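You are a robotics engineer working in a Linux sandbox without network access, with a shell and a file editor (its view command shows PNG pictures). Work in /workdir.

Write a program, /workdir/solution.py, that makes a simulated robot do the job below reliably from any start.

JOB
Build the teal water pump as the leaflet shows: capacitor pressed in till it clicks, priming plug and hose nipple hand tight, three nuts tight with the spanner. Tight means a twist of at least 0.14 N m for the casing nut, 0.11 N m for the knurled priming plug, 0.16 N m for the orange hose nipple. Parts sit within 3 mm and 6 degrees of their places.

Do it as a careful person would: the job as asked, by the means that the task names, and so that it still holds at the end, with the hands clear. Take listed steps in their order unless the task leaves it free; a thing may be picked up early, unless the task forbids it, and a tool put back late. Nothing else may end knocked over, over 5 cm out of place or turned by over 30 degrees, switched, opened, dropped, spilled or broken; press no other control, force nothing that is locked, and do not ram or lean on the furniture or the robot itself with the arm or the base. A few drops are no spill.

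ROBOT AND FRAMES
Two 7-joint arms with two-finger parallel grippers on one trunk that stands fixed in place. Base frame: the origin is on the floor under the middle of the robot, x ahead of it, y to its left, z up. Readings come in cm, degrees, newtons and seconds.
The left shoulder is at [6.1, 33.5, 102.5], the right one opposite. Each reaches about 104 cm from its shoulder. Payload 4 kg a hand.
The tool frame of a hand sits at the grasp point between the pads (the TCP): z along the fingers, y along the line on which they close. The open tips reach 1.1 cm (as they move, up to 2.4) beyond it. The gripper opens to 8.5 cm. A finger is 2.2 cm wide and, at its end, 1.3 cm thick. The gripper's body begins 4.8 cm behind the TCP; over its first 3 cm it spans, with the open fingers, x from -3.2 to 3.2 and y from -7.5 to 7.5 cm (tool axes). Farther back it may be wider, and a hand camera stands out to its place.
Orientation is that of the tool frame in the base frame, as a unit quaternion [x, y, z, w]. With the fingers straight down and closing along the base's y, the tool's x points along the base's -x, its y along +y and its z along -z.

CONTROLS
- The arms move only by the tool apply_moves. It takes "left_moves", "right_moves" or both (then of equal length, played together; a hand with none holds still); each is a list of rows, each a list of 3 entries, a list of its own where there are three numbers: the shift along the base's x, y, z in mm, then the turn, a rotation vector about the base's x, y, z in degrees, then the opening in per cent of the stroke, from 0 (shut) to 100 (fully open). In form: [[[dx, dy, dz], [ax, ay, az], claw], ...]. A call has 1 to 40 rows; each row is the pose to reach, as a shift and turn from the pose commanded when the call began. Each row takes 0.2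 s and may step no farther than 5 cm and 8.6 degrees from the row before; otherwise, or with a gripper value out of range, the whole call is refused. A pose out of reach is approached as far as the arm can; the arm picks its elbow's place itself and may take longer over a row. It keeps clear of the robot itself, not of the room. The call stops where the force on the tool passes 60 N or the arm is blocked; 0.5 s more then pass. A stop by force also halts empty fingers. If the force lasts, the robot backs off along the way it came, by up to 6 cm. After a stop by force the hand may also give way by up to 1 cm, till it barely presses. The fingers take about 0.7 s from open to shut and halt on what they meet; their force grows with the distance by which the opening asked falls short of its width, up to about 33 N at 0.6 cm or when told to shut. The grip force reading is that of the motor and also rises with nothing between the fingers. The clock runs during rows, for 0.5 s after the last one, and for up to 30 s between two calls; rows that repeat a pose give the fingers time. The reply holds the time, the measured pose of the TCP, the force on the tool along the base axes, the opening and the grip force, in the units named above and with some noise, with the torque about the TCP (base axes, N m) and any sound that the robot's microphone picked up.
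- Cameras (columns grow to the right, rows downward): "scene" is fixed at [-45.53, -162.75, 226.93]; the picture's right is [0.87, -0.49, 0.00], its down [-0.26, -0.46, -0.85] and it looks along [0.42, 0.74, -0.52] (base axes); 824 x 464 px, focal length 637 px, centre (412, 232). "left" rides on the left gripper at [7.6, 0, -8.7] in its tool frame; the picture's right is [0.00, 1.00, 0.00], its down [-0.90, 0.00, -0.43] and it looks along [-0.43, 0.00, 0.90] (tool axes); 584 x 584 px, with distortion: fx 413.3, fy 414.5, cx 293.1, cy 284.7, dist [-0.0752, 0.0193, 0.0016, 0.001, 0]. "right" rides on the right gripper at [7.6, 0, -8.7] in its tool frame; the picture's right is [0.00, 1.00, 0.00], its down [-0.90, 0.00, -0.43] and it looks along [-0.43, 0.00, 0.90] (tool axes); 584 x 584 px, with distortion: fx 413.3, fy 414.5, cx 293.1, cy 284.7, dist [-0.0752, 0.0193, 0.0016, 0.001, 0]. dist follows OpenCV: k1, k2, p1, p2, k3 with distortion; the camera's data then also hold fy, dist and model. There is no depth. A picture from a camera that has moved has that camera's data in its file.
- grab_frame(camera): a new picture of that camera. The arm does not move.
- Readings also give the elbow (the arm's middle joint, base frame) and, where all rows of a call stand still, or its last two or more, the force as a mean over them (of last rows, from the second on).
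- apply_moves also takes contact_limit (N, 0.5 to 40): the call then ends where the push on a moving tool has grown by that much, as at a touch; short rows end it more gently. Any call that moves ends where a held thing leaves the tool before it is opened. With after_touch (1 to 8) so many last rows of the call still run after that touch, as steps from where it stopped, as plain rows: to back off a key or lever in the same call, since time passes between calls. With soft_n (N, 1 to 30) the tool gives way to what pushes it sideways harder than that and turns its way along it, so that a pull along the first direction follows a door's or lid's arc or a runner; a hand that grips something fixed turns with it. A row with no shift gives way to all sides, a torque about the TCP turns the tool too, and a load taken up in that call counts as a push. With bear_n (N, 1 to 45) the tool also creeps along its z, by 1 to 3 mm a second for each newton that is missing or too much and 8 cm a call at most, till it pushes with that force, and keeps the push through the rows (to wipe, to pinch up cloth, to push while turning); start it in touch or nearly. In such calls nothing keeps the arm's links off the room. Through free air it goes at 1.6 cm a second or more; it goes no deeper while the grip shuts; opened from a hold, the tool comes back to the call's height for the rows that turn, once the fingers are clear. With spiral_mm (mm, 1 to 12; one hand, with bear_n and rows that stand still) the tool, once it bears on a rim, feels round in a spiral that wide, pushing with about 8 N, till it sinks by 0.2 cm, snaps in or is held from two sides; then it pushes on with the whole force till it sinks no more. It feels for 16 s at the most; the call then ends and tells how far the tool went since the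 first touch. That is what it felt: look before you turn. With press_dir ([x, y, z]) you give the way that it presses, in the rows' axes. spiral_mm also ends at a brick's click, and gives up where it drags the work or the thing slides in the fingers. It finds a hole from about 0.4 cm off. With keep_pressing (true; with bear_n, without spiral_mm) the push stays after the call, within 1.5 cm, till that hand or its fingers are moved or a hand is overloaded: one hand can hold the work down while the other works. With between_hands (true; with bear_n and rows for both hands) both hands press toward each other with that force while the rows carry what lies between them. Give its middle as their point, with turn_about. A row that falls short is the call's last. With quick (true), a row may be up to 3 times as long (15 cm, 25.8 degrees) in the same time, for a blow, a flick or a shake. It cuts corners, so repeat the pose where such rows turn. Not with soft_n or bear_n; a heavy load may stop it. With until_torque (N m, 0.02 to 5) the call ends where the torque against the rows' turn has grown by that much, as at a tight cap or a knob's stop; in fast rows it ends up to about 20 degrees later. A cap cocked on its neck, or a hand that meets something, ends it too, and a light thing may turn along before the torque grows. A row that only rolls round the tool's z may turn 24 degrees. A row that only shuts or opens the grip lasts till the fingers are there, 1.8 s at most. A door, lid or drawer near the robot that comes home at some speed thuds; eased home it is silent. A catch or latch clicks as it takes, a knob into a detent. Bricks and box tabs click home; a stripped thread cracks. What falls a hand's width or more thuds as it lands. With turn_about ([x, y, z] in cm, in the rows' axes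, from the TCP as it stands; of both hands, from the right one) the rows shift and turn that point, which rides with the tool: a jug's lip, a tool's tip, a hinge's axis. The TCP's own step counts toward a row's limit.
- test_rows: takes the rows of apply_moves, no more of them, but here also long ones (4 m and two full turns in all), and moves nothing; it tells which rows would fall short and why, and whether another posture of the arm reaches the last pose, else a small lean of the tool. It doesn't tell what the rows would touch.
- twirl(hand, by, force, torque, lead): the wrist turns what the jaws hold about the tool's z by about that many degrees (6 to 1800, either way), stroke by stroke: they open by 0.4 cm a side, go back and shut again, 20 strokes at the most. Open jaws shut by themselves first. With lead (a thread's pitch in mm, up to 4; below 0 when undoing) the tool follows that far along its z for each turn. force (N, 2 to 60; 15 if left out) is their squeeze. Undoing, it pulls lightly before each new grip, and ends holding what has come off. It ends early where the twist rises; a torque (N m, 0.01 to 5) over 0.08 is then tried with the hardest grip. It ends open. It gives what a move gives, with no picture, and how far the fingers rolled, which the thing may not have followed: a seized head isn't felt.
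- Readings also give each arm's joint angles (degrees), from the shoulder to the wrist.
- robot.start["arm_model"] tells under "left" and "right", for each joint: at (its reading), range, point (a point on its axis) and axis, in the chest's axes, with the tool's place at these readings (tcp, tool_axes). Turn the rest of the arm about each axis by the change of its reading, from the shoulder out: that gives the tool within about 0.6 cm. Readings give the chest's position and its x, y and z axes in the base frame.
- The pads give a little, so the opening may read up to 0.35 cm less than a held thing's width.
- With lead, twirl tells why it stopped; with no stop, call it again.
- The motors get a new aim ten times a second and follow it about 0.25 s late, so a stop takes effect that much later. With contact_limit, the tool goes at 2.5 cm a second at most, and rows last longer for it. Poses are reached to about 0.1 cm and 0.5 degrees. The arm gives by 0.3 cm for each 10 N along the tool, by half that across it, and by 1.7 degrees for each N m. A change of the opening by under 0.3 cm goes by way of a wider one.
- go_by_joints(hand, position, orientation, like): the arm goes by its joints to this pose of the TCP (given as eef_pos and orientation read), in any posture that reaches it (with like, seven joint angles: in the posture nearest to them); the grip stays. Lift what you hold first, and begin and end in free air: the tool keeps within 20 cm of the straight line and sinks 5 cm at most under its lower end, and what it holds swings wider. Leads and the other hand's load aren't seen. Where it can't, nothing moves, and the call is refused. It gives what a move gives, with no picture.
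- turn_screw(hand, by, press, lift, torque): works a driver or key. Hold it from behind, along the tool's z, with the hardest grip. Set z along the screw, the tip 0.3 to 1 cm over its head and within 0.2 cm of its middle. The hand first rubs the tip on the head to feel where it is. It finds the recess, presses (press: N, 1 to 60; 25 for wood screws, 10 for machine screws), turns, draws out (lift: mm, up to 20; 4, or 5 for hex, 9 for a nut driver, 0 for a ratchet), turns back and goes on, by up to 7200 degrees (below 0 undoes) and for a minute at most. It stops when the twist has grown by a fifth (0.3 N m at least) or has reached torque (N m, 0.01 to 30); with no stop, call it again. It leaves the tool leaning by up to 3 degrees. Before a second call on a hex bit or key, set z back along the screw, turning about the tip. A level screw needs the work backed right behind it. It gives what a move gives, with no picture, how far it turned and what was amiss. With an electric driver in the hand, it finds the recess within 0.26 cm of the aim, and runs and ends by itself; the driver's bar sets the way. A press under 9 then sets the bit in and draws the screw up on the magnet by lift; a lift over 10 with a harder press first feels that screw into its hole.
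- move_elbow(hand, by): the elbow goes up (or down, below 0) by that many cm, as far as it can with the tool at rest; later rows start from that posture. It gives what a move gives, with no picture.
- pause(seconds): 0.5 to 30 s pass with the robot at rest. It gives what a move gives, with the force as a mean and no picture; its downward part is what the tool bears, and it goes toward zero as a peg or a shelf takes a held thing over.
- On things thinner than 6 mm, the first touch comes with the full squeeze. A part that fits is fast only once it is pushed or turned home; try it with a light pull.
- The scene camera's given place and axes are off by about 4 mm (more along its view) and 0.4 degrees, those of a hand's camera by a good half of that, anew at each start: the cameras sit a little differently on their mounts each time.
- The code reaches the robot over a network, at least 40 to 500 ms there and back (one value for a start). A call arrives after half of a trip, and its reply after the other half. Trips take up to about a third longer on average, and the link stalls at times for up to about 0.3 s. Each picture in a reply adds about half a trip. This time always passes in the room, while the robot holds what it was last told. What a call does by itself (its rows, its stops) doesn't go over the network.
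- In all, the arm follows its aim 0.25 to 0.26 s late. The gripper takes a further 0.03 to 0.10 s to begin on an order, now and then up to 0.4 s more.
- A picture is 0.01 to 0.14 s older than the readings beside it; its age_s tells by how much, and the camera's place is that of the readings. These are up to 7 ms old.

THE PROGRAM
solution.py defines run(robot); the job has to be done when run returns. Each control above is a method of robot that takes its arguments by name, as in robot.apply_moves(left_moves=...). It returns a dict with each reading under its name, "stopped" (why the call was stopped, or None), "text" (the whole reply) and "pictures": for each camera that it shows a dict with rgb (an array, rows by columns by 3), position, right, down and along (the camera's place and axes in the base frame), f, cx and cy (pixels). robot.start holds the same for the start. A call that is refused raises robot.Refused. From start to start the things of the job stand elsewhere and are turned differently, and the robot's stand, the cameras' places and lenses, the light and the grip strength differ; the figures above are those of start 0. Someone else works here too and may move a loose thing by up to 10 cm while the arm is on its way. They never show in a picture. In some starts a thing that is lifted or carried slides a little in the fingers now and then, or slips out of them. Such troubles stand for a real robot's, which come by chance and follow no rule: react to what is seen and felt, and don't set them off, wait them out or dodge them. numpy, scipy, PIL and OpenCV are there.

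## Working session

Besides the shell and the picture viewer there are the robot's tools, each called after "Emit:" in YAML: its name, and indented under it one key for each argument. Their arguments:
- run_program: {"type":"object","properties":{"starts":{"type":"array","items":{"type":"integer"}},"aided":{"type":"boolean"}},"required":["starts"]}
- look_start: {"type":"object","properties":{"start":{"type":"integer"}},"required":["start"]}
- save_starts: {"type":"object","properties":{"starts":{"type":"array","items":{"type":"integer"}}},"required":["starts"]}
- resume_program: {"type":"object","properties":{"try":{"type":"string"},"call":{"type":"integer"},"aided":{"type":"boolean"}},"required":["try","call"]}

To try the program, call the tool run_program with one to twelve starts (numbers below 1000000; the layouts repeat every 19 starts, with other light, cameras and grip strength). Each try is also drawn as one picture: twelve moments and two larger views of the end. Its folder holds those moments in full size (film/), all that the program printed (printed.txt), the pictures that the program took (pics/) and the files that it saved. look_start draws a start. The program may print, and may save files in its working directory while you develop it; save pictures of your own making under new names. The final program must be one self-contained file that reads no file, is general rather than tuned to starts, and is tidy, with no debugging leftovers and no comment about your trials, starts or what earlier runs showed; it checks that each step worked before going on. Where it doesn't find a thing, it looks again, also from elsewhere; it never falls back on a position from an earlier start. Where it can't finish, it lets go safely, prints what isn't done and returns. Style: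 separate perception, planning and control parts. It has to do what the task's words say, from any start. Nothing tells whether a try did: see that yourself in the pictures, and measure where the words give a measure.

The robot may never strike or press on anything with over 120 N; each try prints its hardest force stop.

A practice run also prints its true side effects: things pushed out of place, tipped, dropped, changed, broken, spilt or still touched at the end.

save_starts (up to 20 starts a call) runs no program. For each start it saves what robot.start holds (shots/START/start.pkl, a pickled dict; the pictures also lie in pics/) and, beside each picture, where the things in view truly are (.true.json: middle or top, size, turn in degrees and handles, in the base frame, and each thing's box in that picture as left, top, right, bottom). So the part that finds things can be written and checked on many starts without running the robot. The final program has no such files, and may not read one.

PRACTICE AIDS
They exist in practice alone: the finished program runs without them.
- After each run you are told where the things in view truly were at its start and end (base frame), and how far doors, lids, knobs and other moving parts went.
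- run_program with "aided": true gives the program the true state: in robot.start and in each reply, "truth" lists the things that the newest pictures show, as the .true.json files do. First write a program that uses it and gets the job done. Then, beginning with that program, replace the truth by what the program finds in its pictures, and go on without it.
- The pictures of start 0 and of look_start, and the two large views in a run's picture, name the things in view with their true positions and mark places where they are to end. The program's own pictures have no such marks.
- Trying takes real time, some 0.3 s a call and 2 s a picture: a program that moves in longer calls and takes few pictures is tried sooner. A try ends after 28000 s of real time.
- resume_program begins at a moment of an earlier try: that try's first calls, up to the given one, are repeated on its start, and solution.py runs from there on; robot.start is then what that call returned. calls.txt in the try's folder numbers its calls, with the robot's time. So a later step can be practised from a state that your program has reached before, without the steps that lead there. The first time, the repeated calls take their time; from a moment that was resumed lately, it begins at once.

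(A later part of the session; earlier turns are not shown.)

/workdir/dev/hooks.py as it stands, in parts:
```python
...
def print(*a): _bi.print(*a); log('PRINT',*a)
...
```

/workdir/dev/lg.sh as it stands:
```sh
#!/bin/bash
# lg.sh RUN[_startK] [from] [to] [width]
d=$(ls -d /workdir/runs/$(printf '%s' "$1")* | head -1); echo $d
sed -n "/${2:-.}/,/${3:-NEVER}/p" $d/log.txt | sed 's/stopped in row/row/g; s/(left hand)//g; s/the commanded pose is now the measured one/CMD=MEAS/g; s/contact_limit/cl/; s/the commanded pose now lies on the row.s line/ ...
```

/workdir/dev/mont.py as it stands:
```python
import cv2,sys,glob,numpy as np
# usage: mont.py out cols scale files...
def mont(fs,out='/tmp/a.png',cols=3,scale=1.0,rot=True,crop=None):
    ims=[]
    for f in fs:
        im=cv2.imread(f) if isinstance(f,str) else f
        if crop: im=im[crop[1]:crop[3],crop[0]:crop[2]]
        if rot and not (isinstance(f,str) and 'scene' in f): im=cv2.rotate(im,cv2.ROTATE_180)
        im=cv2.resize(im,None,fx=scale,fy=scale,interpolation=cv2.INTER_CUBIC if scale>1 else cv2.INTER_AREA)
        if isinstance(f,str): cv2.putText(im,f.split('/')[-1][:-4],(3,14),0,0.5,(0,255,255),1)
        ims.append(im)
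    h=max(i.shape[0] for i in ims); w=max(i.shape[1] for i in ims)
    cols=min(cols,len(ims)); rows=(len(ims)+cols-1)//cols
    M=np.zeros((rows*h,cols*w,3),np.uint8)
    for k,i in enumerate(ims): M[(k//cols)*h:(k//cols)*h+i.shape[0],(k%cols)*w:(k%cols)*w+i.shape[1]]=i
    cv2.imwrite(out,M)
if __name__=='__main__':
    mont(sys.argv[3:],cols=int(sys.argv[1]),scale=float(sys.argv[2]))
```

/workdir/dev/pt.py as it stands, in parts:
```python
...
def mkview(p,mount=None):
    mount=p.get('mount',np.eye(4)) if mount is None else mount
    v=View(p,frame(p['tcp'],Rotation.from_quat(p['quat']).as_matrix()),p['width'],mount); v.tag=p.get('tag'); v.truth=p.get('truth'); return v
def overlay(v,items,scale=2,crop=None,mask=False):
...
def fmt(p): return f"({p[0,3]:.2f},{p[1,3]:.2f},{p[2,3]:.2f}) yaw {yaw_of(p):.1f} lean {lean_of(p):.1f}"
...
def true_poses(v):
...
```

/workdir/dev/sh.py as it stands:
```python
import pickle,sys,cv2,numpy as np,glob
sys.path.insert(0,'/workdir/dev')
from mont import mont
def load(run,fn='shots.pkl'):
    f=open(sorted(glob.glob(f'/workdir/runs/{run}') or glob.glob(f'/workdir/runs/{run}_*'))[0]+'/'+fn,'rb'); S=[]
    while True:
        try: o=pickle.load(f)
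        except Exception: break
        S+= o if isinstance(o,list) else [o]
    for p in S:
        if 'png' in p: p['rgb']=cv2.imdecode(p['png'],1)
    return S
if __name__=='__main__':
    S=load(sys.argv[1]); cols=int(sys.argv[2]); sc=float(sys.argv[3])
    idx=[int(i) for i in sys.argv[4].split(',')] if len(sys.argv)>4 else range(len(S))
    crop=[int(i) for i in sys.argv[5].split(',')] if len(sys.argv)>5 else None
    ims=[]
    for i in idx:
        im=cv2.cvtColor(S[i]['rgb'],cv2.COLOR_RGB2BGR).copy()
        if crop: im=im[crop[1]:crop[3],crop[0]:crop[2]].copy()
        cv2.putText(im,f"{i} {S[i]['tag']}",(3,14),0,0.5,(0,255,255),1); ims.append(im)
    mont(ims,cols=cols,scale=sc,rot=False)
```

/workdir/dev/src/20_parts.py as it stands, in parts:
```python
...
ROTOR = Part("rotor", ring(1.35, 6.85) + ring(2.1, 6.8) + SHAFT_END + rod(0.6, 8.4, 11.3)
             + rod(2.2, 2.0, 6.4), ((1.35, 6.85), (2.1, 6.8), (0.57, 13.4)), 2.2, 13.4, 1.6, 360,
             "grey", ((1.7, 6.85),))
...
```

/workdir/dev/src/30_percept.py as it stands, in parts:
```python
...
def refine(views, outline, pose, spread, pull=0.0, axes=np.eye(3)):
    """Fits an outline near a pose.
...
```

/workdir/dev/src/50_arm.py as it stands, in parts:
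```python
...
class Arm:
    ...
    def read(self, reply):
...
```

```bash
cd /workdir; for s in 0 1 2 3 4 7; do grep -h "in_hand\|confirm\|sight_pump\|spot detect" runs/024_start$s/log.txt | awk '{printf "%s:%s:%s ", $2=="refine"?$1:$2, $2=="refine"?"":$3, $NF}' | cut -c1-1500; echo; done; grep -h "in_hand" runs/024*/log.txt | cut -c24-170 | sort -s -k1,1
```

```text
sight_pump::s0.64 detect:capacitor:s0.87 sight_pump::s0.67 in_hand:capacitor:s0.78 in_hand:capacitor:s0.80 confirm::s0.89 sight_pump::s0.53 detect:rotor:s0.65 sight_pump::s0.54 in_hand:rotor:s0.43 in_hand:rotor:s0.38 confirm::s0.67 sight_pump::s0.49 detect:bearing:s0.66 sight_pump::s0.49 in_hand:bearing:s0.51 in_hand:bearing:s0.51 confirm::s0.59 sight_pump::s0.48 detect:end:s0.76 sight_pump::s0.37 in_hand:end:s0.57 in_hand:end:s0.59 confirm::s0.68 sight_pump::s0.67 detect:gasket:s0.79 sight_pump::s0.70 in_hand:gasket:s0.80 in_hand:gasket:s0.68 confirm::s0.72 sight_pump::s0.63 detect:shaft:s0.62 sight_pump::s0.65 in_hand:shaft:s0.49 in_hand:shaft:s0.52 confirm::s0.85 sight_pump::s0.61 detect:impeller:s0.63 detect:impeller:s0.43 sight_pump::s0.61 in_hand:impeller:s0.55 in_hand:impeller:s0.51 confirm::s0.60 sight_pump::s0.49 sight_pump::s0.41 sight_pump::s0.37 detect:casing:s0.71 sight_pump::s0.42 in_hand:casing:s0.62 in_hand:casing:s0.62 confirm::s0.57 sight_pump::s0.50 

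sight_pump::s0.68 detect:capacitor:s0.83 sight_pump::s0.69 in_hand:capacitor:s0.72 in_hand:capacitor:s0.72 confirm::s0.86 sight_pump::s0.54 detect:rotor:s0.73 sight_pump::s0.55 in_hand:rotor:s0.32 in_hand:rotor:s0.34 confirm::s0.73 sight_pump::s0.49 detect:bearing:s0.70 detect:bearing:bearing detect:bearing:s0.70 detect:bearing:s0.72 detect:bearing:s0.70 

sight_pump::s0.66 detect:capacitor:s0.81 sight_pump::s0.67 in_hand:capacitor:s0.49 in_hand:capacitor:s0.52 confirm::s0.87 sight_pump::s0.54 detect:rotor:s0.65 sight_pump::s0.58 in_hand:rotor:s0.30 in_hand:rotor:s0.30 confirm::s0.74 sight_pump::s0.49 detect:bearing:s0.71 sight_pump::s0.50 in_hand:bearing:s0.51 in_hand:bearing:s0.58 confirm::s0.72 sight_pump::s0.48 detect:end:s0.75 sight_pump::s0.38 in_hand:end:s0.59 

sight_pump::s0.67 detect:capacitor:s0.82 sight_pump::s0.68 in_hand:capacitor:s0.68 in_hand:capacitor:s0.73 confirm::s0.84 sight_pump::s0.53 detect:rotor:s0.72 sight_pump::s0.55 in_hand:rotor:s0.33 in_hand:rotor:s0.33 confirm::s0.75 sight_pump::s0.50 detect:bearing:s0.70 sight_pump::s0.51 in_hand:bearing:s0.49 in_hand:bearing:s0.58 confirm::s0.71 sight_pump::s0.49 detect:end:s0.76 sight_pump::s0.39 in_hand:end:s0.60 in_hand:end:s0.59 confirm::s0.69 sight_pump::s0.65 detect:gasket:s0.79 sight_pump::s0.71 in_hand:gasket:s0.72 in_hand:gasket:s0.69 confirm::s0.69 sight_pump::s0.65 detect:shaft:s0.65 sight_pump::s0.70 in_hand:shaft:s0.48 in_hand:shaft:s0.51 confirm::s0.89 sight_pump::s0.64 detect:impeller:s0.61 detect:impeller:s0.43 sight_pump::s0.65 in_hand:impeller:s0.50 in_hand:impeller:s0.49 confirm::s0.62 sight_pump::s0.51 sight_pump::s0.47 sight_pump::s0.51 detect:casing:s0.65 sight_pump::s0.47 in_hand:casing:s0.58 in_hand:casing:s0.58 confirm::s0.54 sight_pump::s0.54 

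sight_pump::s0.66 detect:capacitor:s0.83 sight_pump::s0.67 in_hand:capacitor:s0.64 in_hand:capacitor:s0.73 confirm::s0.81 sight_pump::s0.54 detect:rotor:s0.69 sight_pump::s0.58 in_hand:rotor:s0.30 in_hand:rotor:s0.32 confirm::s0.73 sight_pump::s0.50 detect:bearing:s0.74 sight_pump::s0.51 in_hand:bearing:s0.55 in_hand:bearing:s0.54 confirm::s0.73 sight_pump::s0.50 detect:end:s0.05 detect:end:s0.81 sight_pump::s0.39 in_hand:end:s0.61 in_hand:end:s0.64 confirm::s0.70 sight_pump::s0.67 detect:gasket:s0.79 sight_pump::s0.72 in_hand:gasket:s0.72 in_hand:gasket:s0.68 confirm::s0.69 sight_pump::s0.67 detect:shaft:s0.65 sight_pump::s0.67 in_hand:shaft:s0.49 in_hand:shaft:s0.50 confirm::s0.84 sight_pump::s0.66 detect:impeller:s0.62 detect:impeller:s0.52 sight_pump::s0.64 in_hand:impeller:s0.58 in_hand:impeller:s0.56 confirm::s0.63 sight_pump::s0.54 sight_pump::s0.42 sight_pump::s0.45 detect:casing:s0.68 sight_pump::s0.29 sight_pump::s0.29 in_hand:casing:s0.59 

sight_pump::s0.67 detect:capacitor:s0.86 sight_pump::s0.68 in_hand:capacitor:s0.68 in_hand:capacitor:s0.74 confirm::s0.89 sight_pump::s0.54 detect:rotor:s0.74 sight_pump::s0.57 in_hand:rotor:s0.35 in_hand:rotor:s0.31 confirm::s0.84 sight_pump::s0.51 detect:bearing:s0.71 detect:bearing:bearing detect:bearing:s0.71 sight_pump::s0.51 in_hand:bearing:s0.54 in_hand:bearing:s0.55 confirm::s0.74 sight_pump::s0.52 detect:end:s0.77 sight_pump::s0.41 in_hand:end:s0.62 in_hand:end:s0.60 confirm::s0.69 sight_pump::s0.65 detect:gasket:s0.79 sight_pump::s0.71 in_hand:gasket:s0.75 in_hand:gasket:s0.70 confirm::s0.76 sight_pump::s0.63 detect:shaft:s0.66 sight_pump::s0.69 in_hand:shaft:s0.50 in_hand:shaft:s0.49 confirm::s0.90 sight_pump::s0.65 detect:impeller:s0.64 detect:impeller:impeller detect:impeller:s0.63 detect:impeller:impeller detect:impeller:s0.63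 detect:impeller:impeller detect:impeller:s0.64 detect:impeller:impeller detect:impeller:s0.63 detect:impeller:impeller detect:impeller:s0.64 detect:impeller:impeller detect:impeller:s0.64 detect:impeller:impeller detect:impeller:s0.64 detect:impeller:impeller detect:impeller:s0.62 detect:impeller:impeller detect:impeller:s0.63 detect:impeller:impeller detect:impeller:s0.63 detect:impeller:impeller detect:impeller:s0.64 detect:impeller:impeller detect:impeller:s0.63 detect:impeller:s0.25 detect:impeller:s0.63 detect:impeller:impeller detect:impeller:s0.64 detect:impeller:impeller detect:impeller:s0.63 detect:impeller:impeller 

bearing (67.61,30.19,92.79) y-0.0 l15.8 change p[-0.06 -0.05  0.  ] r[-0.2 -0.8  0. ] s0.51
bearing (73.64,30.29,91.18) y-0.1 l0.3 change p[ 0.    0.01 -0.01] r[-0.1 -0.3  0. ] s0.51
bearing (67.81,29.96,92.85) y0.7 l13.3 change p[-0.01 -0.05  0.01] r[-0.1  1.8  0. ] s0.51
bearing (73.67,29.92,91.04) y0.6 l0.2 change p[-0.08  0.   -0.01] r[0.3 0.1 0. ] s0.58
bearing (67.71,30.34,92.83) y-0.1 l13.4 change p[-0.05 -0.04  0.02] r[-0.   1.7  0. ] s0.49
bearing (73.58,30.35,91.23) y0.3 l0.1 change p[-0.01 -0.05  0.03] r[0.1 0.4 0. ] s0.58
bearing (67.84,30.20,92.78) y0.7 l15.7 change p[-0.02 -0.06 -0.01] r[-0.2 -0.6 -0. ] s0.55
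bearing (73.74,30.26,91.25) y0.6 l0.4 change p[-0.04  0.01  0.  ] r[-0.1 -0.3 -0. ] s0.54
bearing (67.76,29.95,92.85) y-0.2 l16.3 change p[-0.01 -0.14 -0.02] r[-0.1 -1.2 -0. ] s0.54
bearing (73.64,30.07,91.41) y-0.1 l0.5 change p[-0.02 -0.01  0.02] r[ 0.1 -0.2 -0. ] s0.55
capacitor (59.50,30.00,91.24) y-0.1 l0.6 change p[ 0.02 -0.14 -0.07] r[-0.4 -0.3 -0.2] s0.78
capacitor (65.83,30.14,89.88) y-0.5 l0.8 change p[-0.06 -0.05 -0.02] r[-0.8  0.6 -0.4] s0.80
capacitor (59.66,30.14,91.27) y-0.6 l0.5 change p[ 0.03 -0.14 -0.05] r[-0.3 -0.6 -0.2] s0.72
capacitor (66.12,30.32,89.76) y-0.4 l0.6 change p[ 0.07  0.07 -0.01] r[ 0.4 -0.3  0.2] s0.72
capacitor (59.72,29.84,91.30) y0.6 l1.1 change p[ 0.07 -0.12 -0.05] r[ 0.  -1.4  0. ] s0.49
capacitor (65.98,30.02,89.79) y0.1 l0.1 change p[ 0.04 -0.    0.01] r[-0.  -0.1 -0. ] s0.52
capacitor (59.58,30.24,91.21) y0.2 l0.1 change p[ 0.   -0.1  -0.12] r[ 0.  -0.2  0. ] s0.68
capacitor (65.86,30.33,89.68) y0.3 l0.4 change p[-0.07  0.02 -0.  ] r[0.3 0.4 0.1] s0.73
capacitor (59.62,30.21,91.24) y0.9 l1.0 change p[ 0.01  0.01 -0.08] r[ 0.9 -0.7  0.4] s0.64
capacitor (66.19,30.41,89.97) y0.7 l1.0 change p[0.08 0.06 0.04] r[ 0.5 -0.9  0.2] s0.73
capacitor (59.56,29.91,91.30) y-0.4 l0.6 change p[ 0.02 -0.21 -0.1 ] r[-0.4 -0.6 -0.2] s0.68
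capacitor (65.99,30.09,89.85) y-0.6 l0.8 change p[-0.07 -0.02  0.02] r[-0.7  0.6 -0.3] s0.74
casing (62.37,41.70,92.69) y-64.0 l0.3 change p[-0.03 -0.03 -0.03] r[ 0.1 -0.2  0. ] s0.62
casing (70.70,36.81,91.32) y-60.3 l0.2 change p[0.03 0.02 0.02] r[ 0.1 -0.1 -0. ] s0.62
casing (63.81,43.53,92.70) y-63.9 l0.3 change p[-0.01 -0.02 -0.01] r[ 0.2 -0.  -0.1] s0.58
casing (70.71,35.99,91.23) y-63.8 l0.3 change p[ 0.01  0.02 -0.01] r[-0.  -0.1  0.1] s0.58
casing (79.32,7.76,76.73) y14.8 l1.4 change p[-0.15 -0.07 -0.22] r[-0.4  1.3  2.1] s0.59
end shield (65.16,30.66,92.88) y0.5 l15.2 change p[ 0.04 -0.01 -0.01] r[-0.  -0.2  0.3] s0.57
end shield (73.66,30.15,91.30) y-0.2 l0.4 change p[0.01 0.03 0.02] r[ 0.2 -0.3 -0.2] s0.59
end shield (65.20,29.94,92.90) y0.6 l15.0 change p[ 0.01 -0.06  0.01] r[ 0.1 -0.1  0. ] s0.59
end shield (65.19,30.23,92.87) y0.5 l15.2 change p[-0.   -0.07 -0.04] r[ 0.  -0.4  0.2] s0.60
end shield (73.86,30.62,91.15) y0.1 l0.4 change p[ 0.01 -0.02  0.01] r[ 0.2 -0.  -0.1] s0.59
end shield (65.26,29.52,92.91) y0.6 l15.1 change p[ 0.03 -0.03 -0.  ] r[ 0.1 -0.3 -0.1] s0.61
end shield (73.84,30.39,91.19) y1.0 l0.4 change p[0.02 0.01 0.03] r[ 0.2 -0.3  0.2] s0.64
end shield (65.15,30.45,92.87) y-0.2 l15.0 change p[ 0.01 -0.16  0.02] r[-0.1 -0.3 -0. ] s0.62
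end shield (73.84,30.02,91.37) y-0.5 l0.3 change p[-0.04  0.06 -0.01] r[ 0.  -0.2 -0. ] s0.60
gasket (73.58,39.05,92.73) y-0.1 l14.9 change p[-0.06 -0.09 -0.06] r[0.  0.2 0. ] s0.80
gasket (73.43,30.20,91.37) y0.2 l0.6 change p[-0.01  0.03  0.02] r[-0.4 -0.2 -0. ] s0.68
gasket (73.82,39.37,92.85) y0.4 l14.9 change p[ 0.06 -0.07 -0.02] r[ 0.1 -0.4  0. ] s0.72
gasket (73.74,30.33,91.36) y0.2 l0.1 change p[ 0.03  0.02 -0.02] r[-0.  -0.2  0. ] s0.69
gasket (73.66,39.28,92.82) y0.6 l14.9 change p[-0.09 -0.09 -0.03] r[-0.1 -0.2  0. ] s0.72
gasket (73.72,30.37,91.21) y0.5 l0.4 change p[-0.    0.03 -0.02] r[ 0.2 -0.1 -0. ] s0.68
gasket (73.71,38.97,92.84) y-0.1 l14.8 change p[-0.02 -0.07 -0.  ] r[ 0.2 -0.6  0. ] s0.75
gasket (73.56,30.22,91.31) y-0.3 l0.4 change p[-0.03  0.04 -0.  ] r[-0.1 -0.   0. ] s0.70
impeller (66.35,29.56,92.86) y11.3 l14.0 change p[0.02 0.02 0.07] r[0.2 1.1 0.1] s0.55
impeller (73.78,30.11,91.31) y11.4 l0.2 change p[-0.   -0.01  0.01] r[-0.  -0.2  0.4] s0.51
impeller (66.52,31.46,92.94) y-0.8 l14.0 change p[ 0.05 -0.01  0.07] r[0.3 0.9 0.7] s0.50
impeller (73.81,30.44,91.38) y-1.0 l0.2 change p[ 0.   -0.06  0.04] r[ 0.  -0.   0.2] s0.49
impeller (66.50,29.00,92.86) y17.1 l13.8 change p[-0.01 -0.05  0.06] r[0.5 1.1 0.4] s0.58
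impeller (73.71,30.42,91.19) y16.6 l0.0 change p[-0.    0.    0.01] r[-0.  -0.2  0.2] s0.56
rotor (67.01,27.70,90.55) y2.9 l1.5 change p[ 0.16  0.1  -0.74] r[ 0.6 -1.4  2.9] s0.43
rotor (73.50,30.20,89.67) y-1.6 l0.3 change p[-0.02  0.08 -0.04] r[ 0.1  0.1 -1.8] s0.38
rotor (66.58,29.70,91.32) y0.6 l0.6 change p[ 0.04 -0.02 -0.04] r[-0.4 -0.3  0.8] s0.32
rotor (73.79,30.22,89.78) y-0.8 l0.5 change p[ 0.03  0.03 -0.03] r[ 0.4 -0.1 -0.4] s0.34
rotor (67.18,27.10,91.24) y0.9 l0.4 change p[ 0.   -0.   -0.12] r[ 0.4 -0.4  0.7] s0.30
rotor (73.84,30.22,89.49) y-0.2 l0.3 change p[ 0.03 -0.01 -0.07] r[ 0.2 -0.2 -0.7] s0.30
rotor (66.53,29.63,91.25) y0.1 l0.1 change p[-0.01 -0.02 -0.1 ] r[-0.1 -0.3 -0.1] s0.33
rotor (73.71,30.43,89.72) y0.4 l0.4 change p[ 0.03  0.   -0.07] r[ 0.4 -0.2  0.3] s0.33
rotor (66.99,28.05,91.20) y0.5 l0.2 change p[ 0.01  0.01 -0.09] r[ 0.3 -0.2 -0.1] s0.30
rotor (73.76,30.49,89.71) y-0.7 l0.7 change p[-0.01  0.08 -0.08] r[ 0.5  0.2 -1.2] s0.32
rotor (66.93,27.69,91.40) y-1.0 l0.5 change p[ 0.05 -0.    0.02] r[ 0.6  0.2 -0.9] s0.35
rotor (73.73,30.04,89.93) y0.6 l0.8 change p[ 0.07 -0.1  -0.03] r[-0.7 -0.2  1.2] s0.31
shaft seal (68.14,30.27,92.93) y-0.2 l12.7 change p[0.04 0.04 0.04] r[ 0.1  2.3 -0. ] s0.49
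shaft seal (73.46,30.28,91.32) y-0.1 l0.3 change p[-0.04 -0.    0.03] r[0.2 0.4 0. ] s0.52
shaft seal (68.27,30.32,92.89) y0.1 l13.7 change p[ 0.03 -0.13 -0.01] r[-0.1  1.   0. ] s0.48
shaft seal (73.51,30.45,91.39) y0.0 l0.2 change p[-0.06  0.   -0.  ] r[0.  0.2 0. ] s0.51
shaft seal (68.29,30.20,92.83) y0.5 l13.7 change p[-0.01 -0.03 -0.03] r[0.  1.1 0. ] s0.49
shaft seal (73.71,30.38,91.27) y0.7 l0.5 change p[-0.03  0.02 -0.01] r[ 0.2 -0.2  0. ] s0.50
shaft seal (68.14,30.05,92.95) y-0.2 l13.1 change p[-0.02 -0.06  0.02] r[-0.1  1.9  0. ] s0.50
shaft seal (73.69,30.21,91.28) y-0.3 l0.2 change p[ 0.01 -0.03 -0.  ] r[-0.1  0.  -0. ] s0.49
```

```bash
cd /workdir; dev/lg.sh 024_start4 "STEP 4 " "in_hand" 220 | head -24; dev/lg.sh 024_start4 "STEP 0 " "STEP 1" 220 | grep detect; dev/lg.sh 024_start7 "STEP 3 " "STEP 4" 220 | grep "detect\|picture"; python3 - <<'E'
exec(open('dev/pt.py').read())
ims=[]
for run,i in (('024_start0',15),('024_start1',15),('024_start3',16),('024_start7',15)):
    v=mkview(load(run)[i]); 
    P=[P for p,P in true_poses(v) if p is ROTOR][0]; print(fmt(P))
    Q,s=refine([v],ROTOR.outline,P,(.1,.1,.05,.5,.5,5)); print(fmt(Q),s)
    ims.append(overlay(v,[(ROTOR.outline,Q)],scale=4,crop=700,mask=True))
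mont(ims,cols=2,scale=1,rot=False)
E
```

```text
/workdir/runs/024_start4
STEP 4 fitting the end shield call 129 t239.7 real 296 cpu 33
    fetch choose_grasp (np.float64(0.0), np.float64(0.0))
#130 go_by   t243.3 -> [70.75,44.66,94.55] y0.0 l0.3 F[0.6,-0.4,0.0] T[0.04,0.0,-0.02] w8.52 g0.2 e37 
#131 apply [5] [0.0,0.0,-121.6] r0.0 c100  t244.9 -> [70.76,44.84,82.56] y0.0 l0.3 F[-0.5,-0.4,1.4] T[0.02,0.06,-0.02] w8.52 g0.2 e36 
#132 apply [2] [0.0,0.0,0.0] r0.0 c68  t246.1 -> [70.74,44.84,82.51] y0.0 l0.3 F[-0.3,-0.3,-0.2] T[0.0,0.0,0.01] w5.71 g0.2 e36 
#134 picture 22 T shield [80.3,42.9,75.3] y-90.0 t0
    spot detect end shield (69.88,45.02,74.04) y-18.7 l0.0 s0.05
    find_in detect end shield (79.29,42.83,74.04) y0.6 l0.0 s0.81
    fetch choose_grasp (np.float64(5.0), np.float64(6.0))
#135 apply [5] [0.2,1.6,121.6] r0.3 c68  t249.9 -> [70.78,44.85,94.72] y0.1 l0.3 F[-0.1,-0.4,-0.6] T[-0.03,-0.01,0.01] w5.71 g0.2 e37 
#136 go_by   t251.5 -> [77.34,42.65,94.56] y5.0 l5.9 F[-0.2,-0.1,0.5] T[-0.01,0.03,0.0] w5.71 g0.0 e36 
#137 apply [5] [17.9,2.3,-120.5] r0.0 c68  t253.1 -> [79.18,42.81,82.48] y5.1 l5.8 F[-0.5,-0.3,0.9] T[0.01,0.06,0.01] w5.71 g0.1 e35 
#138 apply [2] [0.0,0.0,0.0] r0.0 c68  t254.1 -> [79.14,42.83,82.49] y5.0 l5.9 F[-0.8,0.2,-0.4] T[0.0,0.02,-0.03] w5.71 g0.1 e35 
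#140 picture 23 
    spot detect end shield (79.27,42.82,74.04) y0.3 l0.0 s0.81
#141 apply [1] [-0.1,-0.0,-27.0] r0.0 c68  t256.5 -> [79.2,42.79,79.76] y5.0 l5.9 F[0.4,-0.6,0.5] T[-0.05,0.02,0.0] w5.71 g0.1 e35 
#142 apply [2] [0.0,0.0,-9.7] r0.0 c68 {'cl': 10} t257.5 -> [79.15,42.69,78.83] y5.0 l5.9 F[-0.3,0.3,-0.6] T[-0.03,0.04,-0.03] w5.71 g0.0 e35 
#143 apply [4] [0.0,0.0,-3.0] r0.0 c68  t258.9 -> [79.04,42.8,78.61] y5.0 l5.9 F[0.8,-0.6,-1.1] T[-0.02,0.0,0.02] w5.71 g0.0 e35 
#144 apply [4] [0.3,0.0,-0.6] r0.0 c68  t260.3 -> [79.07,42.82,78.46] y5.0 l5.9 F[-0.2,0.5,0.4] T[0.02,-0.02,0.01] w5.71 g0.1 e35 
#145 apply [2] [0.0,0.0,0.0] r0.0 c0  t262.2 -> [79.08,42.82,78.48] y5.0 l5.9 F[0.9,1.8,0.4] T[-0.07,-0.01,0.04] w4.19 g39.9 e35 
#146 apply [3] [0.0,0.0,30.0] r0.0 c0  t263.4 -> [79.18,42.81,81.56] y5.0 l5.6 F[1.2,0.2,-3.5] T[0.03,-0.01,-0.03] w4.19 g39.5 e35 
#147 apply [6] [-27.1,-3.5,149.2] r0.4 c0  t265.4 -> [76.32,42.55,96.29] y5.0 l5.7 F[0.1,-0.1,-4.6] T[-0.06,-0.02,0.01] w4.19 g39.6 e36 
#148 go_by   t269.2 -> [63.9,29.44,97.23] y5.6 l20.6 F[-0.1,-0.3,-2.7] T[0.01,0.01,0.0] w4.19 g39.3 e29 
    survey detect housing (82.37,30.43,74.04) y5.7 l0.0 s0.68 | (78.11,8.42,74.34) y19.3 l0.0 s0.14
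    survey detect casing (79.45,7.91,74.04) y12.9 l0.0 s0.71 | (74.96,29.66,74.15) y-4.5 l0.0 s0.07
    survey detect end shield (70.72,44.68,74.05) y0.1 l0.0 s0.81 | (67.96,20.50,73.84) y-0.8 l0.0 s0.11
    survey detect gasket (58.30,49.75,76.05) y0.0 l0.0 s0.81
    survey detect impeller (58.91,27.57,75.05) y0.7 l0.0 s0.53 | (58.62,40.38,74.90) y13.4 l0.0 s0.21
    survey detect rotor (70.79,56.56,75.71) y25.0 l0.0 s0.53 | (67.60,14.22,75.65) y23.0 l0.0 s0.21
    survey detect spanner (56.12,16.41,75.40) y-96.2 l0.0 s0.68 | (54.81,1.35,75.31) y85.8 l0.0 s0.44
    survey detect bearing (58.57,40.58,75.13) y0.0 l0.0 s0.79 | (58.68,34.59,75.08) y0.0 l0.0 s0.34
    survey detect hose nipple (67.49,14.28,74.88) y0.0 l0.0 s0.71 | (54.02,52.43,74.64) y0.0 l0.0 s0.17
    survey detect capacitor (67.15,6.97,75.74) y0.0 l0.0 s0.86 | (89.09,45.42,76.40) y0.0 l0.0 s0.30
    survey detect shaft seal (58.73,34.56,74.99) y0.0 l0.0 s0.67 | (53.78,-3.64,75.38) y0.0 l0.0 s0.21
    survey detect priming plug (67.78,20.68,75.01) y0.0 l0.0 s0.75 | (81.03,2.85,75.15) y0.0 l0.0 s0.30
    survey detect nut (61.45,8.17,75.20) y0.4 l0.0 s0.77 | (61.44,12.67,75.21) y0.2 l0.0 s0.76
    survey detect nut (61.44,12.67,75.21) y0.2 l0.0 s0.76 | (61.44,17.17,75.21) y1.3 l0.0 s0.76
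    survey detect nut (61.44,17.17,75.21) y1.3 l0.0 s0.76 | (67.91,49.50,75.03) y17.3 l0.0 s0.32
#109 picture 18 T rest [84.7,55.1,75.3] y-70.0 t0
    spot detect bearing (56.33,43.28,75.09) y0.0 l0.0 s0.71
#124 picture 19 T bearing [58.1,42.5,75.5] y-86.0 t0
    spot detect bearing 
    find_in detect bearing (57.84,42.29,74.09) y0.0 l0.0 s0.43 | (66.54,50.35,74.09) y0.0 l0.0 s0.15
    find_in detect bearing (58.17,42.38,75.09) y0.0 l0.0 s0.69 | (66.46,49.88,75.09) y0.0 l0.0 s0.18
#130 picture 20 
    spot detect bearing (58.16,42.40,75.09) y0.0 l0.0 s0.71
#140 picture 21 T bearing [67.7,30.1,93.2] y-87.0 t15
#143 picture 22 T bearing [73.7,30.2,91.8] y-86.0 t1
#155 picture 23 T bearing [73.7,30.2,85.7] y-86.0 t0
(66.90,27.60,91.30) yaw 11.0 lean 0.0
(66.87,27.62,91.23) yaw 9.6 lean 0.1 0.38122269233371414
(66.50,29.80,91.30) yaw 6.0 lean 0.0
(66.58,29.72,91.20) yaw 0.9 lean 0.6 0.3328683606454605
(73.70,30.50,89.80) yaw -2.0 lean 0.0
(73.71,30.56,89.73) yaw -3.5 lean 0.8 0.32967224081286983
(66.90,27.70,91.30) yaw -6.0 lean 0.0
(66.88,27.65,91.28) yaw -10.8 lean 0.6 0.37661960893936447
```

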